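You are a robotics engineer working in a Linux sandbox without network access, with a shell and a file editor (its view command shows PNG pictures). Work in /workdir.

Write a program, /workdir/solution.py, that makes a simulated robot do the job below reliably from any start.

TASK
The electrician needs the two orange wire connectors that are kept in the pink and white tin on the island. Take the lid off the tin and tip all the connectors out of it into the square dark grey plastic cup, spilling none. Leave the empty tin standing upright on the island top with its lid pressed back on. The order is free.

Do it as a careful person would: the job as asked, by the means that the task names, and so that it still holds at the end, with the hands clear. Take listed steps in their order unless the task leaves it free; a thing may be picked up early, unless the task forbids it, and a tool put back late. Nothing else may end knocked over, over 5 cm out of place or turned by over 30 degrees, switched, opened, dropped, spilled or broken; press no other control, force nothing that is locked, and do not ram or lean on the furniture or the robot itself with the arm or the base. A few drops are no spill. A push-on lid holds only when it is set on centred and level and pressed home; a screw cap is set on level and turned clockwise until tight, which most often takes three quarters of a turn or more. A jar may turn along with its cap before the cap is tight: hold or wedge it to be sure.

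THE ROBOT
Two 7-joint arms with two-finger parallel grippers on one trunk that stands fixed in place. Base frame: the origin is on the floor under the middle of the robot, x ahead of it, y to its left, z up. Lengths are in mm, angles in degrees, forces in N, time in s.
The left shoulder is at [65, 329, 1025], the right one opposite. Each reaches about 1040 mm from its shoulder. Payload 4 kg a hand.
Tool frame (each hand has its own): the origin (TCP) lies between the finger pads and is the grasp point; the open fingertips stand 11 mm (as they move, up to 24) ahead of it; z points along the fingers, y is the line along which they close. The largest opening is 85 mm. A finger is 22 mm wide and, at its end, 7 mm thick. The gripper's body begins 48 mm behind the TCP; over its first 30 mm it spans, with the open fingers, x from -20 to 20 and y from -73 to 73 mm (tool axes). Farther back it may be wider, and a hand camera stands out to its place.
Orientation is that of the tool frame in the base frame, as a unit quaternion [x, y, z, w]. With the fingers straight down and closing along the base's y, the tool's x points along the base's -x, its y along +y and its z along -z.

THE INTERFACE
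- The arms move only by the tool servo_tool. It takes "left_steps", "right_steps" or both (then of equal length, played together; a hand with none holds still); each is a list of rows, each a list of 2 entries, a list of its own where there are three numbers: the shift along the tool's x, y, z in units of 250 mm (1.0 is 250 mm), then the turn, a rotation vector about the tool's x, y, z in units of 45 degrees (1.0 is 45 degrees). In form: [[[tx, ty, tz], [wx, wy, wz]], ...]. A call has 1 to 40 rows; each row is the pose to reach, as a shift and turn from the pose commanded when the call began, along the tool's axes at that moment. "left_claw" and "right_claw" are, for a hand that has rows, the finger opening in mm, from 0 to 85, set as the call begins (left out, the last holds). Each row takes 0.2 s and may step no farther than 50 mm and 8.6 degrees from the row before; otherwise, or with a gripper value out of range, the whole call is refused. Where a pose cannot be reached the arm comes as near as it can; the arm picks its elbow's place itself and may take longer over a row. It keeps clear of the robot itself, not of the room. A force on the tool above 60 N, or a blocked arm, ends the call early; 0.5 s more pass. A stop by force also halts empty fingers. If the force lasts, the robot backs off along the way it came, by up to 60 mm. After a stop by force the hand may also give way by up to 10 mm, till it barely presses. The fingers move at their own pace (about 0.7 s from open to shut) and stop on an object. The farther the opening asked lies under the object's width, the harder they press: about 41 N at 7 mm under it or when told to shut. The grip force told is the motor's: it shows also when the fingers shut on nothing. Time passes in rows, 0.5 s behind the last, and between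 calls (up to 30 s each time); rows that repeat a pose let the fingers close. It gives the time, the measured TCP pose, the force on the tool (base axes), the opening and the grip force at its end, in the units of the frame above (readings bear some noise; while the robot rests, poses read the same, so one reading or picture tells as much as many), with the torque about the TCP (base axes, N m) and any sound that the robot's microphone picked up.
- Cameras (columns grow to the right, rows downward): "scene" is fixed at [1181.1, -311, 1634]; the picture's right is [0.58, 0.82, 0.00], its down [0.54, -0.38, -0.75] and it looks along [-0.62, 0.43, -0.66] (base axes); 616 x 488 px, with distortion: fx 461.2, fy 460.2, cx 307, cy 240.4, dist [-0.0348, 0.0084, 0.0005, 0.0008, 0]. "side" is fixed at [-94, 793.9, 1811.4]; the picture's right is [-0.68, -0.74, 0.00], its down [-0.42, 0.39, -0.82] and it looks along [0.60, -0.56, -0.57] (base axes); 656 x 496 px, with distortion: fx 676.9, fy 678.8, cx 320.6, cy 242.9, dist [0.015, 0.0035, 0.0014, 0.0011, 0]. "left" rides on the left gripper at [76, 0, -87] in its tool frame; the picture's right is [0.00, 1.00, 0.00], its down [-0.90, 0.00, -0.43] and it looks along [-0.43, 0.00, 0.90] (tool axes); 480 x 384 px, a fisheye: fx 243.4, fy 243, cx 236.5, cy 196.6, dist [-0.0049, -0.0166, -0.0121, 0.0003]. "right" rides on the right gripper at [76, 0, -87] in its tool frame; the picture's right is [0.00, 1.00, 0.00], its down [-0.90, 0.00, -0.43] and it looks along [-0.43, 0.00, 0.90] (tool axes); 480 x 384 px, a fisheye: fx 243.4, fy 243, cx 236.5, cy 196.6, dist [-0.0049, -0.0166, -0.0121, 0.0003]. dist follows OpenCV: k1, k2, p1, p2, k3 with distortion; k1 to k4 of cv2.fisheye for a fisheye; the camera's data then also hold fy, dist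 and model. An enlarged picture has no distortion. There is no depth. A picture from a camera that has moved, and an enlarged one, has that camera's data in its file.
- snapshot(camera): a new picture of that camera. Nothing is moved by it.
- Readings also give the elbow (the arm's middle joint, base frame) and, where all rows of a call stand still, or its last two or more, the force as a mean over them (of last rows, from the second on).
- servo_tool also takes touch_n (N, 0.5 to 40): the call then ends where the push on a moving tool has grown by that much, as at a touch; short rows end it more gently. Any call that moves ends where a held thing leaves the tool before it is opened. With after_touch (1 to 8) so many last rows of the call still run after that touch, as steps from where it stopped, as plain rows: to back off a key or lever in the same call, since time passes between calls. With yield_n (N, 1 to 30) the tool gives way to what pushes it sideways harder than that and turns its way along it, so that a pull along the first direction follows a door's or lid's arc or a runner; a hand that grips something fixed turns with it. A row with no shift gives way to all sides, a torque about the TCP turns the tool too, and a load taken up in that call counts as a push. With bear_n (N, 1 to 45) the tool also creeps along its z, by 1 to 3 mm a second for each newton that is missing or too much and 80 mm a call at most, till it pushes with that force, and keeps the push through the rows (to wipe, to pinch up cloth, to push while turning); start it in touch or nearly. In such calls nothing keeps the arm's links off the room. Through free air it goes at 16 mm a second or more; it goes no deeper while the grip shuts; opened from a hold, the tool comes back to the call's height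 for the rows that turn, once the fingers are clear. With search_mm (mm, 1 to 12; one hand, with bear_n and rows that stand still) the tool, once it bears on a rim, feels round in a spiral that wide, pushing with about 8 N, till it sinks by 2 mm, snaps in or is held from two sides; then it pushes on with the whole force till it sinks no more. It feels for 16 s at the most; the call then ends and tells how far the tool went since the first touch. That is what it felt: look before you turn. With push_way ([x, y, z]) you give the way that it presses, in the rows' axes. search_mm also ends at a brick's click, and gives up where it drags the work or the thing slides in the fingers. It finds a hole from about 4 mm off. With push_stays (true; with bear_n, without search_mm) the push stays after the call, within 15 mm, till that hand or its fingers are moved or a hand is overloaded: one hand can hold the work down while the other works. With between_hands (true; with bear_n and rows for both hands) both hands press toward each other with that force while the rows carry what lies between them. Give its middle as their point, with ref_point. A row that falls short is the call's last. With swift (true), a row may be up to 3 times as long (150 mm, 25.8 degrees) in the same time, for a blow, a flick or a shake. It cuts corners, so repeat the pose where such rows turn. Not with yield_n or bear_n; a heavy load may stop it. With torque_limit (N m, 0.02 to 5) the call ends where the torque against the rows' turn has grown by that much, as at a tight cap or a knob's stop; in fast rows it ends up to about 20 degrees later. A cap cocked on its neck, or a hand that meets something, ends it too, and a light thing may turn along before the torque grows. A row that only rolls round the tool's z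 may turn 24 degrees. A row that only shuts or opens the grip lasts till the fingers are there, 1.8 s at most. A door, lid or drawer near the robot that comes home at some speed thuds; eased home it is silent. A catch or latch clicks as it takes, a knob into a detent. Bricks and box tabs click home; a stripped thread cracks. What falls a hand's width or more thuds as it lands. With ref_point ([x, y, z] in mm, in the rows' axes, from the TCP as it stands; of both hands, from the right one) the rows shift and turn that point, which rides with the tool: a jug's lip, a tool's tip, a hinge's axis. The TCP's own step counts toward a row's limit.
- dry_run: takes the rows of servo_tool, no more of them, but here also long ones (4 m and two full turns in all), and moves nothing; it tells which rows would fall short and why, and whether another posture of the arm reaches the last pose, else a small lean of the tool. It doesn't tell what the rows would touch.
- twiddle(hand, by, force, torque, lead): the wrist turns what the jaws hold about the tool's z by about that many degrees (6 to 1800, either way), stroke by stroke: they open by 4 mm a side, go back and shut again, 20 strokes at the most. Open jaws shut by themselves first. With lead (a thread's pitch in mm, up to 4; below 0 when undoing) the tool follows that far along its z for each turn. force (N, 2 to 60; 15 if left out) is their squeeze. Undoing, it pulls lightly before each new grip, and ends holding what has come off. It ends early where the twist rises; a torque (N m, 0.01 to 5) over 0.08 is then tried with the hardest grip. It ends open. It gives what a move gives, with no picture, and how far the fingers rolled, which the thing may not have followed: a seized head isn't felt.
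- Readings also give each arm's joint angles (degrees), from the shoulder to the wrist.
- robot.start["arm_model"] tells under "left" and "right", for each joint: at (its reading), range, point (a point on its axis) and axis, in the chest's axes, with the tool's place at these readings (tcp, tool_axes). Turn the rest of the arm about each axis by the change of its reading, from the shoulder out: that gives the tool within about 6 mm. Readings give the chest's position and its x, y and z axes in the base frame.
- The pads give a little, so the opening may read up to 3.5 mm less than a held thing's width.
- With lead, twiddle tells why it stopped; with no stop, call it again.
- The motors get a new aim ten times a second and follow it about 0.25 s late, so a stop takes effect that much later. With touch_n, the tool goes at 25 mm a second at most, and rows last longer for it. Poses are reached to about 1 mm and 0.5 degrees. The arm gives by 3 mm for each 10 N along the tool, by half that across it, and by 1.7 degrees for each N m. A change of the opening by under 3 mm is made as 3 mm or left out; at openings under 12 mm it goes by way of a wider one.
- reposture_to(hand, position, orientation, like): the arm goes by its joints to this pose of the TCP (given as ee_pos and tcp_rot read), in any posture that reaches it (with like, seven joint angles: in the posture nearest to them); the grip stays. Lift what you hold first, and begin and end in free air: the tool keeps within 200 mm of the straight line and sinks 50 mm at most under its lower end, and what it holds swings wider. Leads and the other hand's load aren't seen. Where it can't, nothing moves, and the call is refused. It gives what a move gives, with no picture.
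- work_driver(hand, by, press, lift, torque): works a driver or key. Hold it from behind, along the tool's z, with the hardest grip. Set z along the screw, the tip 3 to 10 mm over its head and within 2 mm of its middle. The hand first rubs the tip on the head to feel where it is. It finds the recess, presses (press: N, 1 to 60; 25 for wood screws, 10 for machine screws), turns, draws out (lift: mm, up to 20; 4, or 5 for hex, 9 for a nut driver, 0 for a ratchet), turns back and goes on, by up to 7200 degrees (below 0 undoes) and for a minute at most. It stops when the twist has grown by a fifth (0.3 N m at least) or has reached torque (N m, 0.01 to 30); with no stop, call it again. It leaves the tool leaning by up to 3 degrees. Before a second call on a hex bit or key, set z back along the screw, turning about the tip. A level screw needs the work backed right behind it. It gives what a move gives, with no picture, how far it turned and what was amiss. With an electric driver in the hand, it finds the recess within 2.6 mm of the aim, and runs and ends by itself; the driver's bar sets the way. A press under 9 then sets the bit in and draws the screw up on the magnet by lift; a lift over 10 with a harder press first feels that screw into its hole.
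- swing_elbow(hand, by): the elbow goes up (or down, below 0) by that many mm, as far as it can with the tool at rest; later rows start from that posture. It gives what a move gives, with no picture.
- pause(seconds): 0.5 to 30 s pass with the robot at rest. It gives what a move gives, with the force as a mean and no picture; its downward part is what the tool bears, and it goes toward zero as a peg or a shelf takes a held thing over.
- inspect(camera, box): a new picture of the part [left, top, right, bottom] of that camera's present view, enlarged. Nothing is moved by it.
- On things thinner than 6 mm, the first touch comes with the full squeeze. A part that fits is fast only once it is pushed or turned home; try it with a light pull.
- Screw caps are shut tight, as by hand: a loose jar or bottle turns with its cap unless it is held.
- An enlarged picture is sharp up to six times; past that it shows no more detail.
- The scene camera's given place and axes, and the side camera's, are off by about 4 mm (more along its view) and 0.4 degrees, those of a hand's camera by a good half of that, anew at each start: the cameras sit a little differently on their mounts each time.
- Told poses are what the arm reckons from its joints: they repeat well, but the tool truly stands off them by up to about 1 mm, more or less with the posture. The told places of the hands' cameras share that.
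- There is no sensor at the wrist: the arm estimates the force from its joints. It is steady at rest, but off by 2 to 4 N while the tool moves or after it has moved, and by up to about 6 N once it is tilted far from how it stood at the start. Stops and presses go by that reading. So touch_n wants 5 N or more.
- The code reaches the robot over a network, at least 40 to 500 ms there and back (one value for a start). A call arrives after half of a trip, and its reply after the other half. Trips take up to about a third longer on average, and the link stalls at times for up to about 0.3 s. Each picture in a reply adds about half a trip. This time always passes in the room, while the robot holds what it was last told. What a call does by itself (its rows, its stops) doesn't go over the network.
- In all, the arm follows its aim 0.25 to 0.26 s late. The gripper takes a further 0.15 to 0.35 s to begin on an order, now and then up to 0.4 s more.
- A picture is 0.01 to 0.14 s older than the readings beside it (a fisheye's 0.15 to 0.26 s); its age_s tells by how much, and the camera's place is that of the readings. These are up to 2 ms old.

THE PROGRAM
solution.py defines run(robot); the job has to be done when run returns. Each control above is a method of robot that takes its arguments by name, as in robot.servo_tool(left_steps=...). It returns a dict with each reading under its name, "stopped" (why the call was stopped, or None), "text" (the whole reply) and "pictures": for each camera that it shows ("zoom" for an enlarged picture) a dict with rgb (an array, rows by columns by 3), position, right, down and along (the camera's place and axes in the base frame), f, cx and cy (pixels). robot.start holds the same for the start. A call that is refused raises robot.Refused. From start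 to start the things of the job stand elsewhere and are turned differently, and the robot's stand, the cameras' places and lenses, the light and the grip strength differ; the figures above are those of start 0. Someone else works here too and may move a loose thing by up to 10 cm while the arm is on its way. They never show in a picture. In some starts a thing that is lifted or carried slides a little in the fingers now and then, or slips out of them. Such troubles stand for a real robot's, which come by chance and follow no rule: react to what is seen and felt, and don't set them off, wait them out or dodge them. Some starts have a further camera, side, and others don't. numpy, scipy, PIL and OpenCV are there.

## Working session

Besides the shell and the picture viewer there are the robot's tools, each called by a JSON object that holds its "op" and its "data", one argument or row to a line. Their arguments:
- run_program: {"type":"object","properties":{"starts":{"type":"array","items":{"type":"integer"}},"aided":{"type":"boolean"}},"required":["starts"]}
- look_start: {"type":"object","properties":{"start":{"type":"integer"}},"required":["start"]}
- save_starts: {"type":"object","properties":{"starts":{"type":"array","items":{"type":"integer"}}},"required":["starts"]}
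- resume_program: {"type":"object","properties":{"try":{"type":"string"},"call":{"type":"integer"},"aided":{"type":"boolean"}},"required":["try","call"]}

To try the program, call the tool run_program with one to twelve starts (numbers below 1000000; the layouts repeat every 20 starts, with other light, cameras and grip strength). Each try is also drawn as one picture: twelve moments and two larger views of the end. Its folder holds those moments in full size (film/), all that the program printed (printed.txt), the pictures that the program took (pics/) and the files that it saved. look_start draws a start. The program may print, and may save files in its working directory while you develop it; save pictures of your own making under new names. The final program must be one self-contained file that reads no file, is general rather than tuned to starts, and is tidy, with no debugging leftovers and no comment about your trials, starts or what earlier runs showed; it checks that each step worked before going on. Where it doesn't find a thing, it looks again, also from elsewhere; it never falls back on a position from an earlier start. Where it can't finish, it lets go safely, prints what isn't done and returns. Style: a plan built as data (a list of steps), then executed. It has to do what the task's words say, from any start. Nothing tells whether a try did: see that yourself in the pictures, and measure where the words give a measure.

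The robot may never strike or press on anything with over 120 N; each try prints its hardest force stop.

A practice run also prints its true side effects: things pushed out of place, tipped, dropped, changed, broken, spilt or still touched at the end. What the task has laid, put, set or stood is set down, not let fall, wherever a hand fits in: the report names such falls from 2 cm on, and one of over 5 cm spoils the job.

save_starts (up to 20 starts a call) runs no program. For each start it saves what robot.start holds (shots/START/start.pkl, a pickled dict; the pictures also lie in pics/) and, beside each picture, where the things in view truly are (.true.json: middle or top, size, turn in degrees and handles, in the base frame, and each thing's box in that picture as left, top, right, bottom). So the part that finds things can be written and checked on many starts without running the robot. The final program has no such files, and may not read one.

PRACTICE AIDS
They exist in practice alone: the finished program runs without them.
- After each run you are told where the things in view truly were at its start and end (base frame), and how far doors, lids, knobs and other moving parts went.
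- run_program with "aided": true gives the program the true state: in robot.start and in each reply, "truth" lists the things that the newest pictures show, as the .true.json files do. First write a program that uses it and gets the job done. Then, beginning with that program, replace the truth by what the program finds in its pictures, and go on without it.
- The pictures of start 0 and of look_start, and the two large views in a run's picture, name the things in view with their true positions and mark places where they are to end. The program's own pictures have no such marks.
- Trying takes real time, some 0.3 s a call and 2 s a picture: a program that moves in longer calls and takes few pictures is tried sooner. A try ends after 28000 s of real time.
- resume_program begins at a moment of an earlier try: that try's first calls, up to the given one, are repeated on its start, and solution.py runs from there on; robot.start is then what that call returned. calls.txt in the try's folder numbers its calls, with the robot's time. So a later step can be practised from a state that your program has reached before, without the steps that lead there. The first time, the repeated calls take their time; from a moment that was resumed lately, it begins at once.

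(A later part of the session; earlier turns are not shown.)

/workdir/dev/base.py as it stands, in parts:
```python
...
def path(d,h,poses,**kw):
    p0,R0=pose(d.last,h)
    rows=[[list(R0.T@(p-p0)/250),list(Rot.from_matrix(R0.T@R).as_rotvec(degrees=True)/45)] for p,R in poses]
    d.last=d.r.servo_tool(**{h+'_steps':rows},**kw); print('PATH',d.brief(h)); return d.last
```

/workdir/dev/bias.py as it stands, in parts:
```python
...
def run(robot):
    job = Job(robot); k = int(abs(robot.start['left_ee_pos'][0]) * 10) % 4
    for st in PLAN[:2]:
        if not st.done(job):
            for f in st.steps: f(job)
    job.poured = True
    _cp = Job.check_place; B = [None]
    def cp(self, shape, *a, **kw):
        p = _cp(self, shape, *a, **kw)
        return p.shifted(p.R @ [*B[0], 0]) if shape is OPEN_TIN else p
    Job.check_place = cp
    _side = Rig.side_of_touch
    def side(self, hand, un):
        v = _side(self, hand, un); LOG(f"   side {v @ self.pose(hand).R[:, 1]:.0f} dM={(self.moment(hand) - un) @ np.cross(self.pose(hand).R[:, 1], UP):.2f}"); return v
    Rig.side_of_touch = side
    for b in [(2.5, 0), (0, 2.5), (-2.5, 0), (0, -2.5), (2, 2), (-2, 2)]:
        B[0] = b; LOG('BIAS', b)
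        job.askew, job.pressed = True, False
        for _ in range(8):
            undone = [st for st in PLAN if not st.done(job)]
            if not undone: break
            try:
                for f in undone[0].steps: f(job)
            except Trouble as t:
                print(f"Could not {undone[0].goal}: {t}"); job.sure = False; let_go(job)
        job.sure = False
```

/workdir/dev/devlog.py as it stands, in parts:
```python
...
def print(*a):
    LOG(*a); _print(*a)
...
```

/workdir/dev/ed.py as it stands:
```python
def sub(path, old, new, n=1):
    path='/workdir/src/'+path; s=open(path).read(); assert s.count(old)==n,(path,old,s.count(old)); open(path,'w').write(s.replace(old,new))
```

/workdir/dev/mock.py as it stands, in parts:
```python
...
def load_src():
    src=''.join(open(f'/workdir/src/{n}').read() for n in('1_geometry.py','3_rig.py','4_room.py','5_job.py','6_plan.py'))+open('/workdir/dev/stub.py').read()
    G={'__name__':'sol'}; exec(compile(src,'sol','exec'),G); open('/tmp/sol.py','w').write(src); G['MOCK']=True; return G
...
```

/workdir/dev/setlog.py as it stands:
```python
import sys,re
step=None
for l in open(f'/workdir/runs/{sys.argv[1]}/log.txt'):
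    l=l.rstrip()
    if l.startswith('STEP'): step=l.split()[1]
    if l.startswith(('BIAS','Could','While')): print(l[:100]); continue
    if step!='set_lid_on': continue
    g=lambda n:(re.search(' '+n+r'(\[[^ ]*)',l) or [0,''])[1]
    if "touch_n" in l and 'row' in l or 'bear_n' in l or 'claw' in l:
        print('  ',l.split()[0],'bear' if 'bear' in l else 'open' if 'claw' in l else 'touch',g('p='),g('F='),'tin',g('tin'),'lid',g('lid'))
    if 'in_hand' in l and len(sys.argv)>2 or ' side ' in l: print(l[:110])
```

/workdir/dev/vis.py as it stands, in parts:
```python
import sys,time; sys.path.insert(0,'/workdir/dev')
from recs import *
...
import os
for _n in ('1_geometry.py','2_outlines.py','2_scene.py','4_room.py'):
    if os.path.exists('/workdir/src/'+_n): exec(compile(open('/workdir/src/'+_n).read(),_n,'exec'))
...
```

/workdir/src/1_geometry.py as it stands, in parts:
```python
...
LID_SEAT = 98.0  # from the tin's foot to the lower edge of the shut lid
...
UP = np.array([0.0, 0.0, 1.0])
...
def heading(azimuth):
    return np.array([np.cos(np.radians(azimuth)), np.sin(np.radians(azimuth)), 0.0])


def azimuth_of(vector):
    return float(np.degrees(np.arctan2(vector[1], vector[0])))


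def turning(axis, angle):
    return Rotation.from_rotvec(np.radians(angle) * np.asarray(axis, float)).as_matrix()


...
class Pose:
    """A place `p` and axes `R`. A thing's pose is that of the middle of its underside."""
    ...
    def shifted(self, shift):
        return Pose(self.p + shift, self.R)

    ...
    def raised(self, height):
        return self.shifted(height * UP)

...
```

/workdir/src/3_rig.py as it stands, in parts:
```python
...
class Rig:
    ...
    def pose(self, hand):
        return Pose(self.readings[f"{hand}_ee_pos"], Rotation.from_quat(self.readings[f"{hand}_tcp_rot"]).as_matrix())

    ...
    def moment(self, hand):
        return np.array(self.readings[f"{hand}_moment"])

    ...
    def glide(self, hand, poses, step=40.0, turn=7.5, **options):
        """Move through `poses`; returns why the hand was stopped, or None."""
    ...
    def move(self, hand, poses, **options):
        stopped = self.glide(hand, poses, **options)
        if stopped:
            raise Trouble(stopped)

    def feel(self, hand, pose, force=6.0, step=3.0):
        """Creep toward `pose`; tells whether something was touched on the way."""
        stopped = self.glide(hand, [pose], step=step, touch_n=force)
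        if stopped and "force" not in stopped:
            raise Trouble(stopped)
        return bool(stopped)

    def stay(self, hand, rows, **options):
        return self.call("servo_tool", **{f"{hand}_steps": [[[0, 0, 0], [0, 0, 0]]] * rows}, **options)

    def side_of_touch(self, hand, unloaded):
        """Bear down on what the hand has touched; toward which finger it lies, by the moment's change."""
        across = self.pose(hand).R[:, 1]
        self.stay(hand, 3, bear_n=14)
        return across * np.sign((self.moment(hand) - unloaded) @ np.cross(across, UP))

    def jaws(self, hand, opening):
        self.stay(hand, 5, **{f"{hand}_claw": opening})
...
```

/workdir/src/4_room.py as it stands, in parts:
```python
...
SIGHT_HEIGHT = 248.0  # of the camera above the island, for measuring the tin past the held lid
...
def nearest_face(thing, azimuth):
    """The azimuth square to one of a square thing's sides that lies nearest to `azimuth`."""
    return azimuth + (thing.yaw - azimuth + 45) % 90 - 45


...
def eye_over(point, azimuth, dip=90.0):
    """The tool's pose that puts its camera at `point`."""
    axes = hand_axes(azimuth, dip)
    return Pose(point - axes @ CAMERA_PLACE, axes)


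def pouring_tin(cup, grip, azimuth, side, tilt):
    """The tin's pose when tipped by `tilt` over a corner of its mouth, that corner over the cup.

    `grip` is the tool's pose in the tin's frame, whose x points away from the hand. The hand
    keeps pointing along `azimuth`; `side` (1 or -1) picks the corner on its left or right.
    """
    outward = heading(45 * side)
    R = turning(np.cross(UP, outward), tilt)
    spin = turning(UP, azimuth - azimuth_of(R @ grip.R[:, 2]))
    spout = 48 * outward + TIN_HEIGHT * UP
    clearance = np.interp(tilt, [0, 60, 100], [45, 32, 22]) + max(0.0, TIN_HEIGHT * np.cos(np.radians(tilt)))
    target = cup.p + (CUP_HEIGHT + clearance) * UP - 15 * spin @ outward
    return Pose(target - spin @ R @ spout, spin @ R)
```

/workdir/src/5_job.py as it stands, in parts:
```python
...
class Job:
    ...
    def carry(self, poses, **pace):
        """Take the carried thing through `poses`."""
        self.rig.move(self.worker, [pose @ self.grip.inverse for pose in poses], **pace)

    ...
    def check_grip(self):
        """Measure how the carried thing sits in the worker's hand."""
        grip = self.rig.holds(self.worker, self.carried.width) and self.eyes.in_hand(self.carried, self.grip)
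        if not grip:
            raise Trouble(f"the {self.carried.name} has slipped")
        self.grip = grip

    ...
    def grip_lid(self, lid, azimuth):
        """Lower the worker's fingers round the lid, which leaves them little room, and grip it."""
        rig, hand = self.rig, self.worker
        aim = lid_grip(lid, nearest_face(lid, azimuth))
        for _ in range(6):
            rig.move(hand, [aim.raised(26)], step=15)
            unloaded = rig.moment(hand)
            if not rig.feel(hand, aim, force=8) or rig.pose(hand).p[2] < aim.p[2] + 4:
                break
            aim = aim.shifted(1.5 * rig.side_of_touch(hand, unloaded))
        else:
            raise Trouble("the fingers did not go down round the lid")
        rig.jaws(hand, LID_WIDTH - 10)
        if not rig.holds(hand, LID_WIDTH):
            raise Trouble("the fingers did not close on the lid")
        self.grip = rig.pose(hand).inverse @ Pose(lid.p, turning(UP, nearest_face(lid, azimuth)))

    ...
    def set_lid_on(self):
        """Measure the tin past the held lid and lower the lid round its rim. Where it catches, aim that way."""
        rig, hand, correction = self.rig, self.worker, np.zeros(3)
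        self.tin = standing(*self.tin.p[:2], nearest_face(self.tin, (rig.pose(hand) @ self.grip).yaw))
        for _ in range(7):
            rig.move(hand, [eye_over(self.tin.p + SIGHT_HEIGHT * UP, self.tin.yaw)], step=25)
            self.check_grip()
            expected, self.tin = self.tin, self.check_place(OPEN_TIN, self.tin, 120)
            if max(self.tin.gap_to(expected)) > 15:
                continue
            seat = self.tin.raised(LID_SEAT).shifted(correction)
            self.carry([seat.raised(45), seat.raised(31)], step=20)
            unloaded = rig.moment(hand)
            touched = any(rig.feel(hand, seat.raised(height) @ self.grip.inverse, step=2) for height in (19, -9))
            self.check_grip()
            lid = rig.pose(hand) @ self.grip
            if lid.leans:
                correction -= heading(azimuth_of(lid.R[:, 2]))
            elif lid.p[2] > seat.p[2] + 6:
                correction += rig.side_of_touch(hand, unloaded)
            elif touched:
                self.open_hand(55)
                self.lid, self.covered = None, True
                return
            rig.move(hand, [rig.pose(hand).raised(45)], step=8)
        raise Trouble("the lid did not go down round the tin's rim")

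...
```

```bash
cd /workdir; cat > dev/mom.py <<'E'
import sys,re,numpy as np,glob
for f in sorted(glob.glob(f'/workdir/runs/{sys.argv[1]}*/log.txt')):
  step=None; H=[]
  for l in open(f):
    if l.startswith('STEP'): step=l.split()[1]
    if step!='set_lid_on' or ' ser ' not in l: continue
    v=lambda n,l=l:np.array(eval(re.search(' '+n+r'(\[[^\]]*\])',l).group(1)))
    try: H.append((v('M='),v('F='),v('lid'),v('tin')))
    except: continue
    if 'bear_n' in l:
        c=lambda a,b:np.round(np.cross([0,0,1],a[0]-b[0])[:2],2)
        print(l.split()[0],'need',(H[-2][3]-H[-2][2])[:2],'from fast',c(H[-1],H[-4]),'from slow',c(H[-1],H[-3]),'from touch',c(H[-1],H[-2]),'dF',np.round(H[-1][1]-H[-3][1],1),re.search(r'lid\[\S*t(\d+)',l).group(1))
E
python dev/mom.py 020; grep -B12 -m1 "Could not" runs/020_start171/log.txt | cut -c1-220
```

```text
#100 need [-2  0] from fast [-0.66 -0.18] from slow [-0.49 -0.08] from touch [-0.31 -0.24] dF [ 2.6 -0.3  8.3] 7
#110 need [-2  1] from fast [-0.61 -0.02] from slow [-0.58  0.3 ] from touch [-0.41  0.27] dF [-1.  -1.1 12.3] 1
#120 need [-3  2] from fast [-0.34 -0.03] from slow [-0.21  0.11] from touch [-0.1   0.17] dF [-4.4  0.7 12.8] 1
#130 need [-2  3] from fast [-0.22 -0.19] from slow [-0.24  0.06] from touch [-0.11  0.25] dF [-2.3  1.6 12.3] 0
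#140 need [-3  4] from fast [-0.11  0.01] from slow [-0.28  0.24] from touch [-0.13 -0.04] dF [-3.4  0.2 12.5] 1
#150 need [-3  3] from fast [0.23 0.28] from slow [ 0.03 -0.15] from touch [-0.06 -0.12] dF [-4.8  2.3 13.6] 1
#160 need [-2  2] from fast [-0.43  0.17] from slow [-0.36 -0.05] from touch [-0.22 -0.04] dF [-2.2  1.  12.4] 1
#194 need [-1  1] from fast [-0.17 -0.06] from slow [-0.22  0.1 ] from touch [-0.47  0.03] dF [-0.1  0.   8. ] 9
#204 need [-2  1] from fast [-0.38 -0.07] from slow [-0.29  0.15] from touch [-0.15  0.26] dF [-4.   1.2 10.7] 4
#214 need [-3  3] from fast [ 0.05 -0.02] from slow [ 0.12 -0.08] from touch [-0.19 -0.01] dF [-5.3  2.1 11.8] 1
#224 need [-3  4] from fast [-0.25  0.22] from slow [-0.33  0.33] from touch [-0.14  0.2 ] dF [-1.9 -0.3 11.5] 1
#234 need [-3  3] from fast [-0.55 -0.4 ] from slow [-0.3  -0.22] from touch [-0.31 -0.07] dF [-4.3  1.6 13.8] 0
#244 need [-2  3] from fast [-0.45  0.03] from slow [-0.33 -0.26] from touch [-0.27  0.01] dF [-3.4  3.2 12.3] 1
#254 need [-2  1] from fast [-0.21  0.06] from slow [-0.17  0.11] from touch [-0.19  0.12] dF [-3.7  1.6 11.8] 0
#288 need [-1 -1] from fast [-0.36  0.37] from slow [-0.21  0.07] from touch [-0.31  0.35] dF [-0.8  0.3  9.6] 5
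#298 need [-2 -2] from fast [ 0.03 -0.46] from slow [-0.13 -0.37] from touch [-0.06 -0.3 ] dF [-2.2  2.5 12.8] 1
#308 need [-3  0] from fast [-0.41 -0.43] from slow [-0.51 -0.22] from touch [-0.56 -0.24] dF [2.3 0.4 7.2] 12
#318 need [-4  0] from fast [-0.51  0.09] from slow [-0.24  0.09] from touch [-0.33  0.07] dF [-2.7  0.4  5.9] 9
#328 need [-3  0] from fast [-0.08  0.22] from slow [-0.32  0.25] from touch [-0.37  0.29] dF [-3.4 -0.6 11.7] 1
#338 need [-3  0] from fast [-0.53 -0.61] from slow [-0.62 -0.44] from touch [-0.36 -0.44] dF [-1.4  2.5  8.1] 4
#348 need [-3  1] from fast [-0.17  0.21] from slow [-0.21  0.2 ] from touch [0.01 0.21] dF [-2.7  0.4  9.2] 5
#382 need [ 1 -2] from fast [-0.13 -0.53] from slow [-0.01 -0.68] from touch [ 0.16 -0.32] dF [-3.3  2.3 13.2] 1
#392 need [ 1 -1] from fast [-0.62 -0.57] from slow [-0.27 -0.81] from touch [-0.11 -0.4 ] dF [-0.2  2.7 11. ] 1
#454 need [ 0 -3] from fast [-0.32 -0.36] from slow [-0.41 -0.78] from touch [-0.36 -0.61] dF [-0.5  3.4 11.6] 1
#533 need [4 0] from fast [0.5 0. ] from slow [0.51 0.26] from touch [0.36 0.25] dF [-2.7 -2.1  8.7] 5
#543 need [ 2 -1] from fast [ 0.29 -0.42] from slow [ 0.35 -0.28] from touch [ 0.43 -0.35] dF [-2.3  0.4 11. ] 4
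#554 need [2 0] from fast [ 0.21 -0.04] from slow [-0.01  0.34] from touch [0.3  0.03] dF [ 3.1 -2.8  7.2] 4
#591 need [3 0] from fast [0.22 0.07] from slow [ 0.16 -0.01] from touch [0.16 0.06] dF [-0.5  0.9  8.2] 4
#601 need [ 4 -1] from fast [0.04 0.  ] from slow [ 0.15 -0.22] from touch [0.16 0.05] dF [-1.4  1.1  9.8] 1
#611 need [ 4 -1] from fast [-0.52  0.1 ] from slow [-0.18  0.04] from touch [-0.08 -0.14] dF [ 1.2 -1.7 11. ] 1
#621 need [ 3 -3] from fast [-0.26 -0.18] from slow [-0.4  -0.34] from touch [-0.37 -0.2 ] dF [ 2.8  0.8 12.2] 1
#631 need [ 4 -1] from fast [ 0.26 -0.51] from slow [ 0.22 -0.48] from touch [ 0.31 -0.3 ] dF [-1.   3.1 11. ] 1
#641 need [ 3 -1] from fast [-0.07 -0.26] from slow [ 0.15 -0.15] from touch [-0.12 -0.37] dF [-0.6  0.2 13.7] 1
#683 need [3 1] from fast [ 0.08 -0.33] from slow [0.09 0.1 ] from touch [ 0.2 -0.3] dF [-0.8 -0.6  6.5] 6
#693 need [3 1] from fast [-0.08  0.23] from slow [-0.17  0.35] from touch [-0.13  0.01] dF [ 2.7 -0.9 10.8] 1
#703 need [3 0] from fast [ 0.45 -0.15] from slow [ 0.44 -0.12] from touch [ 0.23 -0.34] dF [-2.6  1.4  6.8] 6
#750 need [1 3] from fast [0.15 0.77] from slow [-0.16  0.79] from touch [-0.06  0.48] dF [-0.5 -2.4 12.8] 1
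#760 need [0 2] from fast [0.3  0.15] from slow [ 0.16 -0.28] from touch [0.01 0.17] dF [-0.6  2.4 -1.1] 1
#823 need [1 2] from fast [-0.36  0.54] from slow [-0.23  0.47] from touch [-0.25  0.47] dF [ 0.3 -0.5 14.8] 1
#833 need [0 1] from fast [-0.29  0.47] from slow [-0.21  0.54] from touch [-0.29  0.42] dF [-0.2  0.7 11. ] 1
#912 need [-2 -2] from fast [-0.01 -0.22] from slow [-0.3  -0.13] from touch [-0.24 -0.03] dF [-0.4  1.7 14.3] 0
#922 need [-3 -2] from fast [-0.37 -0.06] from slow [-0.24  0.21] from touch [-0.26  0.  ] dF [-1.4 -0.5 13.4] 0
#932 need [-2 -1] from fast [ 0.22 -0.15] from slow [ 0.08 -0.06] from touch [0.17 0.02] dF [-1.5  1.4  5.5] 2
#90 need [-2  0] from fast [-0.24  0.11] from slow [-0.19 -0.08] from touch [-0.42  0.13] dF [-0.2  0.5  6.2] 9
#99 need [-2  0] from fast [-0.11 -0.27] from slow [ 0.11 -0.03] from touch [-0.04 -0.03] dF [-1.9  0.3  5.8] 10
#116 need [-2 -1] from fast [-0.39  0.13] from slow [-0.25  0.3 ] from touch [-0.25  0.14] dF [-1.7 -1.8  6.4] 11
#125 need [-2 -1] from fast [-0.26 -0.06] from slow [-0.23  0.13] from touch [-0.49 -0.02] dF [-2.7  0.5  7.3] 10
#214 need [ 0 -3] from fast [ 0.08 -0.28] from slow [-0.09 -0.32] from touch [-0.12 -0.38] dF [-0.7  0.6 11.1] 1
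#295 need [2 0] from fast [ 0.01 -0.13] from slow [ 0.2  -0.24] from touch [ 0.26 -0.2 ] dF [-1.1  1.3  7.4] 8
#305 need [3 0] from fast [ 0.4  -0.05] from slow [ 0.48 -0.03] from touch [ 0.31 -0.11] dF [ 0.8 -0.4  5.5] 10
  #32 49.7 ser l  p=[595.8,131.6,1101.7] F=[-4.0,1.0,-0.8] M=[-0.2,-0.64,0.19] w=85.2 q=[40,22,31,74,-15,67,12]   | tin[630,111,946]y90t0 cup[797,223,932]y75t0 lid[630,111,997]y90t0
  #33 50.6 swi l {'by': 250} p=[595.5,131.4,1102.1] F=[-3.8,0.7,-0.8] M=[-0.15,-0.6,0.2] w=85.2 q=[40,22,31,74,-15,67,12]   | tin[630,111,946]y90t0 cup[797,223,932]y75t0 lid[630,111,997]y90t0
   rec2 locate shut tin: [631.6,111.5,897.2] y-89.6 q=1.00 moved=[-2.5,-4.6] err=[1.6,0.5] 0.4
BIAS (2.5, 0)
STEP steady_tin cpu=12
   steady_tin cost 0.8 of 4 cpu=13
  #36 52.7 swi l {'by': 250} p=[595.5,131.4,1102.0] F=[-3.8,1.1,-0.8] M=[-0.22,-0.63,0.2] w=85.2 q=[40,22,31,74,-15,67,12]   | tin[630,111,946]y90t0 cup[797,223,932]y75t0 lid[630,111,997]y90t0
  #37 54.7 ser l  p=[630.9,110.7,1054.2] F=[-0.7,0.3,-1.0] M=[0.07,-0.17,0.13] w=85.2 q=[30,47,31,37,-23,100,-12]   | tin[630,111,946]y90t0 cup[797,223,932]y75t0 lid[630,111,997]y90t0
  #38 56.2 swi l {'by': 250} p=[630.8,110.8,1054.2] F=[-1.0,-0.4,-2.6] M=[0.27,-0.24,0.11] w=85.2 q=[30,47,29,37,-21,100,-13]   | tin[630,111,946]y90t0 cup[797,223,932]y75t0 lid[630,111,997]y90t0
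  #39 57.1 swi r {'by': 250} p=[437.4,-268.2,1230.8] F=[0.4,2.4,-0.4] M=[-0.19,-0.07,0.08] w=85.2 q=[-6,-1,29,102,-59,90,103]   | tin[630,111,946]y90t0 cup[797,223,932]y75t0 lid[630,111,997]y90t0
  #40 64.7 rep r  p=[496.0,66.0,1202.3] F=[-0.9,0.1,-0.4] M=[-0.11,-0.41,-0.09] w=85.2 q=[107,18,53,100,-114,-41,62]   | tin[630,111,946]y90t0 cup[797,223,932]y75t0 lid[630,111,997]y90t0
  #41 65.7 ser r  p=[492.0,76.3,1186.3] F=[-2.2,0.4,0.8] M=[-0.13,-0.34,-0.07] w=85.2 q=[107,22,52,100,-113,-42,62]   | tin[630,111,946]y90t0 cup[797,223,932]y75t0 lid[630,111,997]y90t0
Could not take the lid off: the right hand fell short by 79 mm and 16 degrees
```

```bash
cd /workdir; grep -A14 -m1 "Could not" runs/020_start171/log.txt | cut -c1-170; grep -h -A9 "STEP steady_tin" runs/013_start131/log.txt | cut -c1-170
cat > /tmp/e6.py <<'E'
import sys; sys.path.insert(0,'/workdir/dev')
from ed import sub
sub('3_rig.py','''    def side_of_touch(self, hand, unloaded):
        """Bear down on what the hand has touched; toward which finger it lies, by the moment's change."""
        across = self.pose(hand).R[:, 1]
        self.stay(hand, 3, bear_n=14)
        return across * np.sign((self.moment(hand) - unloaded) @ np.cross(across, UP))

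''','')
sub('5_job.py','''            aim = aim.shifted(1.5 * rig.side_of_touch(hand, unloaded))
''','''            rig.stay(hand, 3, bear_n=14)
            across = aim.R[:, 1]  # the moment tells which finger stands on the lid
            aim = aim.shifted(1.5 * across * np.sign((rig.moment(hand) - unloaded) @ np.cross(across, UP)))
''')
sub('3_rig.py','''    def feel(self, hand, pose, force=6.0, step=3.0):
        """Creep toward `pose`; tells whether something was touched on the way."""
        stopped = self.glide(hand, [pose], step=step, touch_n=force)
''','''    def feel(self, hand, *poses, force=6.0, step=3.0):
        """Creep through `poses`; tells whether something was touched on the way."""
        stopped = self.glide(hand, poses, step=step, turn=step, touch_n=force)
''')
sub('4_room.py','''def pouring_tin(''','''def hooking_lid(seat, toward):
    """The lid's poses as it is hooked over the rim's corner nearest `toward`, drawn against it and levelled."""
    outward = heading(nearest_face(seat, azimuth_of(toward - seat.p) - 45) + 45)
    poses = []
    for aside, height, tilt in ((3.5, 26, 10), (3.5, 11.5, 10), (-3.5, 11.5, 10), (-3.5, 11.5, 0), (-2.5, 7, 0)):
        R = turning(np.cross(UP, outward), tilt)
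        poses.append(Pose(seat.p + (48 + aside) * outward + height * UP - 48 * R @ outward, R @ seat.R))
    return poses


def pouring_tin(''')
sub('5_job.py','''        """Measure the tin past the held lid and lower the lid round its rim. Where it catches, aim that way."""
        rig, hand, correction = self.rig, self.worker, np.zeros(3)
''','''        """Measure the tin past the held lid, ease the lid over the rim and let go once it is seen to sit."""
        rig, hand = self.rig, self.worker
''')
sub('5_job.py','''        for _ in range(7):
            rig.move(hand, [eye_over(self.tin.p + SIGHT_HEIGHT''','''        for _ in range(5):
            rig.move(hand, [eye_over(self.tin.p + SIGHT_HEIGHT''')
sub('5_job.py','''            seat = self.tin.raised(LID_SEAT).shifted(correction)
            self.carry([seat.raised(45), seat.raised(31)], step=20)
            unloaded = rig.moment(hand)
            touched = any(rig.feel(hand, seat.raised(height) @ self.grip.inverse, step=2) for height in (19, -9))
            self.check_grip()
            lid = rig.pose(hand) @ self.grip
            if lid.leans:
                correction -= heading(azimuth_of(lid.R[:, 2]))
            elif lid.p[2] > seat.p[2] + 6:
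                correction += rig.side_of_touch(hand, unloaded)
            elif touched:
''','''            seat = self.tin.raised(LID_SEAT)
            way = [pose @ self.grip.inverse for pose in hooking_lid(seat, rig.arms[hand].shoulder)]
            rig.move(hand, [way[0].raised(14), way[0]], step=20, turn=4)
            touched = rig.feel(hand, *way[1:], force=8, step=2) or rig.feel(hand, way[-1].raised(-16), step=2)
            self.check_grip()
            lid = rig.pose(hand) @ self.grip
            if touched and lid.p[2] < seat.p[2] + 6 and not lid.leans:
''')
E
python /tmp/e6.py; grep -n "feel(" src/5_job.py
python - <<'E'
p='/workdir/dev/bias.py'; s=open(p).read()
a=s.index('    _side = '); b=s.index('    for b in')
s=s[:a]+s[b:]
s=s.replace("[(2.5, 0), (0, 2.5), (-2.5, 0), (0, -2.5), (2, 2), (-2, 2)]","[[(0, 0), (2.5, 2.5), (-2.5, -2.5), (3, 0), (0, -3)], [(-2.5, 2.5), (2.5, -2.5), (-3, 0), (0, 3), (0, 0)]][robot.start['left_ee_pos'][0] % 2 > 1]").replace("range(8)","range(5)")
open(p,'w').write(s)
E
./build.sh log dev/bias.py; python -c "import solution"
```

```text
Could not take the lid off: the right hand fell short by 79 mm and 16 degrees
STEP put_back cpu=13
STEP lower_in_place cpu=13
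STEP clear_worker cpu=13
  #42 67.6 ser l  p=[609.6,123.8,1200.6] F=[-1.3,-1.0,0.3] M=[0.16,-0.21,-0.02] w=85.2 q=[30,32,29,37,-21,100,-13]   | tin[630,111,946]y90t0 cup[797,223,932]y75t0 lid[630
STEP clear_helper cpu=13
STEP take_stock cpu=13
  #43 68.5 swi l {'by': 250} p=[609.5,123.9,1200.2] F=[-3.1,-1.6,-1.0] M=[0.25,-0.52,0.12] w=85.2 q=[30,32,29,37,-21,100,-13]   | tin[630,111,946]y90t0 cup[797,223,932]y7
  #44 70.3 ser l  p=[592.4,126.7,1101.8] F=[-0.3,-0.8,0.2] M=[0.17,0.07,0.02] w=85.2 q=[38,22,27,74,-13,67,10]   | tin[630,111,946]y90t0 cup[797,223,932]y75t0 lid[630,111
  #45 71.2 swi l {'by': 250} p=[592.4,126.7,1101.9] F=[-0.1,-0.8,0.3] M=[0.19,0.09,0.0] w=85.2 q=[38,22,27,74,-13,67,10]   | tin[630,111,946]y90t0 cup[797,223,932]y75t0 l
   rec3 locate shut tin: [631.6,111.3,897.1] y-89.6 q=1.00 moved=[-0.0,-0.2] err=[1.6,0.3] 0.4
STEP steady_tin cpu=13
   steady_tin cost 0.4 of 4 cpu=14
  #48 73.5 swi l {'by': 250} p=[592.5,126.7,1101.9] F=[0.1,-0.7,0.2] M=[0.18,0.13,0.01] w=85.2 q=[38,22,27,74,-13,67,10]   | tin[630,111,946]y90t0 cup[797,223,932]y75t0 l
  #49 75.5 ser l  p=[631.3,111.6,1053.6] F=[-0.1,-0.2,-0.6] M=[0.13,-0.08,0.05] w=85.2 q=[29,46,28,37,-20,99,-13]   | tin[630,111,946]y90t0 cup[797,223,932]y75t0 lid[630,
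STEP steady_tin cpu=12
   steady_tin cost 0.8 of 4
  #36 62.3 swi l {'by': 250} p=[595.4,126.1,1102.0] F=[-0.2,-0.8,-0.1] M=[0.31,-0.26,-0.1] w=85.2 q=[38,22,28,73,-14,67,11]   | tin[630,111,946]y90t0 cup[797,223,932]y75t
  #37 67.6 ser l  p=[631.3,110.8,1053.7] F=[-0.8,0.2,0.2] M=[-0.06,-0.34,-0.05] w=85.2 q=[34,48,45,38,-32,102,-98]   | tin[630,111,946]y90t0 cup[797,223,932]y75t0 lid[630
  #38 69.4 swi l {'by': 250} p=[631.1,110.3,1054.5] F=[-0.4,0.1,-0.3] M=[0.19,-0.27,-0.13] w=85.2 q=[28,46,24,37,-17,99,-104]   | tin[630,111,946]y90t0 cup[797,223,932]y7
  #39 70.6 swi r {'by': 250} p=[437.6,-268.6,1230.1] F=[-1.2,-0.5,-2.6] M=[0.17,0.04,-0.49] w=85.2 q=[-7,0,28,101,-59,92,104]   | tin[630,111,946]y90t0 cup[797,223,932]y7
  #40 74.6 ser r  p=[631.4,-42.6,1116.3] F=[-0.4,-1.5,-2.5] M=[0.12,0.42,-0.42] w=85.2 q=[6,43,13,73,-83,90,116]   | tin[630,111,946]y90t0 cup[797,223,932]y75t0 lid[630,1
   rec3 locate shut tin: [631.1,112.2,888.9] y-0.3 q=1.00 moved=[-0.2,2.1] err=[1.1,1.2] -0.3
  #43 78.3 ser r  p=[630.0,30.0,967.4] F=[-1.0,-1.1,-1.4] M=[-0.03,0.46,-0.2] w=85.2 q=[11,55,9,79,-89,81,133]   | tin[630,111,946]y90t0 cup[797,223,932]y75t0 lid[630,111
   rec4 locate shut tin: [631.1,112.1,888.9] y-0.3 q=1.00 moved=[0.0,-0.1] err=[1.1,1.1] -0.3
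270:        if rig.feel(self.helper, grip, force=8, step=5):
284:            if not rig.feel(hand, aim, force=8) or rig.pose(hand).p[2] < aim.p[2] + 4:
325:        if not rig.feel(hand, down.raised(-5)):
392:        if rig.feel(hand, tool, force=8, step=5):
402:        if not self.rig.feel(self.worker, tool.raised(-20), step=4):
489:            touched = rig.feel(hand, *way[1:], force=8, step=2) or rig.feel(hand, way[-1].raised(-16), step=2)
513:        if not rig.feel(hand, top.raised(-8)):
543:            self.rig.feel(self.worker, here.raised(ISLAND_TOP + 10 - here.p[2]), step=4)
```

{"op": "run_program", "data": {
  "starts": [171,172,163],
  "aided": true
}}

```text
start 171: the program ran to its end; ended at 627 s after 413 calls; force stops 0; side effects: none; picture: runs/021_start171/film.png
truly, at the start (base frame, mm): tea tin middle [630.0, 111.0, 946.0], turned 90.0 degrees; parts cup middle [797.0, 223.0, 932.0], turned 75.0 degrees; island top top [1000.0, -50.0, 890.0], turned 90.0 degrees; lid middle [630.0, 111.0, 997.0], turned 90.0 degrees; fitting list middle [575.0, -145.0, 893.0], its own corners [[662.0, 8.0, 893.0], [448.0, -22.0, 893.0], [487.0, -298.0, 893.0], [701.0, -268.0, 893.0]], 100% lying open; clipboard middle [577.0, -163.0, 896.0], turned -172.0 degrees
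truly, at the end (base frame, mm): tea tin middle [643.0, 96.0, 946.0], turned 93.0 degrees; parts cup middle [797.0, 223.0, 932.0], turned 75.0 degrees; island top top [1000.0, -50.0, 890.0], turned 90.0 degrees; lid middle [643.0, 96.0, 998.0], turned 93.0 degrees; fitting list middle [575.0, -145.0, 893.0], its own corners [[662.0, 8.0, 893.0], [448.0, -22.0, 893.0], [487.0, -298.0, 893.0], [701.0, -268.0, 893.0]], 100% lying open; glue bottle middle [688.0, 377.0, 982.0], turned 55.0 degrees; island pan unit upper drawer middle [648.0, 222.0, 775.0], slid to 0.0 (shut 0.0, open 454.0); clipboard middle [577.0, -163.0, 896.0], turned -172.0 degrees; tape roll middle [889.0, -101.0, 908.0], turned 90.0 degrees; tape measure middle [793.0, 389.0, 929.0], turned 80.0 degrees; first clipboard clip middle [597.0, -304.0, 908.0], turned to -0.0 degrees (shut 0.0, open 30.0)
truly, parts that move: first clipboard clip turns from 0 (shut) to 30 (open) degrees: -0 at the start, -0 to -0 on the way, -0 at the end; island pan unit upper drawer slides from 0 (shut) to 454 (open) mm: 0 at the start, 0 to 0 on the way, 0 at the end; yellow tape measure hook slides from 0 (shut) to 75 (open) mm: -0 at the start, -0 to -0 on the way, -0 at the end; island pan unit centre drawer slides from 0 (shut) to 454 (open) mm: 0 at the start, 0 to 0 on the way, 0 at the end
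Could not set the lid on the empty tin: stopped in row 5 (left hand): the held thing left the tool; the commanded pose is now the measured one

start 172: the program ran to its end; ended at 668 s after 389 calls; force stops 0; side effects: none; picture: runs/021_start172/film.png
truly, at the start (base frame, mm): tea tin middle [630.0, 109.0, 946.0], turned 90.0 degrees; parts cup middle [884.0, 121.0, 932.0], turned -118.0 degrees; island top top [1000.0, -50.0, 890.0], turned 90.0 degrees; lid middle [630.0, 109.0, 997.0], turned 90.0 degrees; fitting list middle [575.0, -145.0, 893.0], its own corners [[662.0, 8.0, 893.0], [448.0, -22.0, 893.0], [487.0, -298.0, 893.0], [701.0, -268.0, 893.0]], 100% lying open; clipboard middle [577.0, -163.0, 896.0], turned -172.0 degrees; first clipboard clip middle [597.0, -304.0, 908.0], turned to -0.0 degrees (shut 0.0, open 30.0)
truly, at the end (base frame, mm): tea tin middle [641.0, 97.0, 946.0], turned 90.0 degrees; parts cup middle [884.0, 121.0, 932.0], turned -118.0 degrees; island top top [1000.0, -50.0, 890.0], turned 90.0 degrees; lid middle [641.0, 97.0, 997.0], turned 89.0 degrees; first clipboard clip middle [597.0, -304.0, 908.0], turned to -0.0 degrees (shut 0.0, open 30.0); glue bottle middle [688.0, 378.0, 982.0], turned 55.0 degrees; clipboard middle [577.0, -163.0, 896.0], turned -172.0 degrees; fitting list middle [575.0, -145.0, 893.0], its own corners [[662.0, 8.0, 893.0], [448.0, -22.0, 893.0], [487.0, -298.0, 893.0], [701.0, -268.0, 893.0]], 100% lying open; tape measure middle [793.0, 389.0, 929.0], turned 80.0 degrees
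truly, parts that move: first clipboard clip turns from 0 (shut) to 30 (open) degrees: -0 at the start, -0 to -0 on the way, -0 at the end; island pan unit upper drawer slides from 0 (shut) to 454 (open) mm: 0 at the start, 0 to 0 on the way, 0 at the end; yellow tape measure hook slides from 0 (shut) to 75 (open) mm: -0 at the start, -0 to -0 on the way, -0 at the end; island pan unit centre drawer slides from 0 (shut) to 454 (open) mm: 0 at the start, 0 to 0 on the way, 0 at the end

start 163: the program ran to its end; ended at 600 s after 395 calls; force stops 0; side effects: none; picture: runs/021_start163/film.png
truly, at the start (base frame, mm): tea tin middle [630.0, 282.0, 946.0], turned 90.0 degrees; parts cup middle [905.0, 295.0, 932.0], turned 12.0 degrees; island top top [1000.0, -50.0, 890.0], turned 90.0 degrees; fitting list middle [575.0, -145.0, 893.0], its own corners [[662.0, 8.0, 893.0], [448.0, -22.0, 893.0], [487.0, -298.0, 893.0], [701.0, -268.0, 893.0]], 100% lying open; lid middle [630.0, 282.0, 997.0], turned 90.0 degrees; clipboard middle [577.0, -163.0, 896.0], turned -172.0 degrees
truly, at the end (base frame, mm): tea tin middle [643.0, 272.0, 946.0], turned 88.0 degrees; parts cup middle [905.0, 295.0, 932.0], turned 12.0 degrees; island top top [1000.0, -50.0, 890.0], turned 90.0 degrees; lid middle [643.0, 272.0, 997.0], turned 88.0 degrees; glue bottle middle [688.0, 377.0, 982.0], turned 55.0 degrees; tape measure middle [793.0, 389.0, 929.0], turned 80.0 degrees; first clipboard clip middle [597.0, -304.0, 908.0], turned to -0.0 degrees (shut 0.0, open 30.0); red tape measure hook middle [797.0, 410.0, 901.0], slid to -0.0 (shut 0.0, open 75.0); clipboard middle [577.0, -163.0, 896.0], turned -172.0 degrees; fitting list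 middle [575.0, -145.0, 893.0], its own corners [[662.0, 8.0, 893.0], [448.0, -22.0, 893.0], [487.0, -298.0, 893.0], [701.0, -268.0, 893.0]], 100% lying open; island pan unit upper drawer middle [648.0, 222.0, 775.0], slid to 0.0 (shut 0.0, open 454.0)
truly, parts that move: first clipboard clip turns from 0 (shut) to 30 (open) degrees: -0 at the start, -0 to -0 on the way, -0 at the end; red tape measure hook slides from 0 (shut) to 75 (open) mm: -0 at the start, -0 to -0 on the way, -0 at the end; island pan unit upper drawer slides from 0 (shut) to 454 (open) mm: 0 at the start, 0 to 0 on the way, 0 at the end; island pan unit centre drawer slides from 0 (shut) to 454 (open) mm: 0 at the start, 0 to 0 on the way, 0 at the end; island linen unit upper drawer slides from 0 (shut) to 454 (open) mm: 0 at the start, 0 to 0 on the way, 0 at the end
```

```bash
cd /workdir; sed -i "s/if \"touch_n\" in l and 'row' in l or/if \"touch_n\" in l or/" dev/setlog.py; for s in 171 172 163; do python dev/setlog.py 021_start$s | grep -v open; grep -c snap runs/021_start$s/log.txt; done; grep -h NEAR runs/021*/log.txt | sort | uniq -c
```

```text
BIAS (0, 0)
   #91 touch [635.7,110.7,1006.5] [-1.4,-1.5,0.0] tin [632,110,946]y91t0 lid [631,110,1001]y91t1
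   #92 touch [636.0,110.7,1004.6] [-0.4,0.3,0.1] tin [632,110,946]y91t0 lid [631,110,999]y91t1
BIAS (2.5, 2.5)
   #165 touch [640.5,112.4,1007.1] [0.5,1.1,-0.1] tin [636,110,946]y91t0 lid [636,111,1004]y91t0
   #166 touch [640.0,112.1,1001.8] [0.3,1.8,0.7] tin [636,111,946]y91t0 lid [636,111,998]y91t0
BIAS (-2.5, -2.5)
   #241 touch [639.6,106.5,1015.5] [-2.4,-0.7,0.8] tin [637,107,947]y92t0 lid [635,105,1012]y92t0
   #248 touch [640.1,103.4,1007.1] [-1.8,-0.7,-0.4] tin [637,103,946]y92t0 lid [636,103,1004]y92t0
   #249 touch [640.5,103.5,1001.7] [-0.7,-0.6,1.1] tin [636,103,946]y92t0 lid [636,103,998]y92t0
BIAS (3, 0)
   #319 touch [645.1,102.2,1010.7] [-0.5,-0.4,-0.6] tin [641,101,946]y93t0 lid [641,101,1003]y93t0
   #320 touch [645.7,101.7,1005.6] [-1.1,-0.9,0.3] tin [641,101,946]y93t0 lid [641,101,998]y92t0
BIAS (0, -3)
Could not set the lid on the empty tin: stopped in row 5 (left hand): the held thing left the tool; 
   #409 touch [647.0,96.4,1007.3] [-0.4,-0.3,-1.5] tin [643,96,946]y93t0 lid [642,95,1004]y93t0
   #410 touch [647.9,97.2,1001.6] [-1.4,0.2,2.1] tin [643,96,946]y93t0 lid [643,96,998]y93t0
4
BIAS (0, 0)
   #87 touch [632.2,108.3,1007.6] [-0.2,0.8,-0.2] tin [631,109,946]y90t0 lid [631,109,1004]y90t0
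   #88 touch [632.5,108.3,1002.1] [-0.8,0.9,0.0] tin [631,109,946]y90t0 lid [632,109,998]y90t0
BIAS (2.5, 2.5)
   #158 touch [636.5,108.3,1006.8] [-1.4,1.3,1.0] tin [635,108,946]y90t0 lid [636,109,1003]y90t0
   #159 touch [636.2,108.5,1002.1] [-0.4,0.8,1.4] tin [636,108,946]y90t0 lid [636,109,998]y90t0
BIAS (-2.5, -2.5)
   #229 touch [633.9,104.6,1007.7] [-0.3,0.5,0.1] tin [635,105,947]y90t0 lid [634,105,1004]y90t1
   #230 touch [634.3,104.6,1002.2] [0.6,1.5,0.8] tin [635,105,947]y90t0 lid [635,105,999]y90t1
BIAS (3, 0)
   #300 touch [639.7,103.0,1006.7] [-0.7,1.4,-0.7] tin [639,103,946]y90t0 lid [639,103,1003]y90t0
   #301 touch [639.4,102.6,1002.1] [-0.7,1.0,1.6] tin [639,103,946]y90t0 lid [639,103,998]y90t0
BIAS (0, -3)
   #371 touch [641.5,97.0,1006.9] [-0.8,1.3,-0.2] tin [641,97,946]y90t0 lid [640,97,1003]y89t0
   #372 touch [641.7,96.9,1002.3] [-0.2,0.7,2.3] tin [641,97,946]y90t0 lid [640,97,998]y89t0
5
BIAS (0, 0)
   #88 touch [631.4,280.7,1007.1] [-0.1,-0.6,0.6] tin [631,280,946]y90t0 lid [631,280,1004]y90t1
   #89 touch [631.3,280.9,1001.9] [1.5,-0.9,1.5] tin [631,280,946]y90t0 lid [631,280,999]y90t1
BIAS (2.5, 2.5)
   #161 touch [631.0,280.8,1006.8] [-1.6,-1.7,0.6] tin [631,279,946]y89t0 lid [631,280,1003]y89t1
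   #162 touch [630.7,280.8,1002.0] [-1.6,-0.6,1.3] tin [631,280,946]y89t0 lid [631,280,998]y89t0
BIAS (-2.5, -2.5)
   #233 touch [635.4,276.6,1007.8] [0.6,0.3,0.5] tin [635,275,946]y89t0 lid [635,275,1004]y89t0
   #234 touch [635.3,277.0,1001.9] [-0.6,-0.5,2.7] tin [635,275,946]y89t0 lid [635,275,998]y88t0
BIAS (3, 0)
   #306 touch [637.6,276.6,1006.6] [0.0,-0.3,2.1] tin [637,275,946]y88t0 lid [638,275,1003]y88t0
   #307 touch [637.1,276.6,1001.9] [-0.7,-1.3,2.0] tin [637,275,946]y88t0 lid [637,275,998]y88t0
BIAS (0, -3)
   #377 touch [642.4,274.2,1007.9] [0.7,-1.3,0.8] tin [642,272,946]y88t0 lid [642,272,1004]y88t1
   #378 touch [642.4,274.4,1002.1] [0.3,-0.6,0.3] tin [642,272,946]y88t0 lid [642,273,999]y88t0
5
      3    NEAR glue bottle 20 in set_lid_on
      1    NEAR glue bottle 21 in pull_lid
      2    NEAR glue bottle 21 in set_lid_on
```

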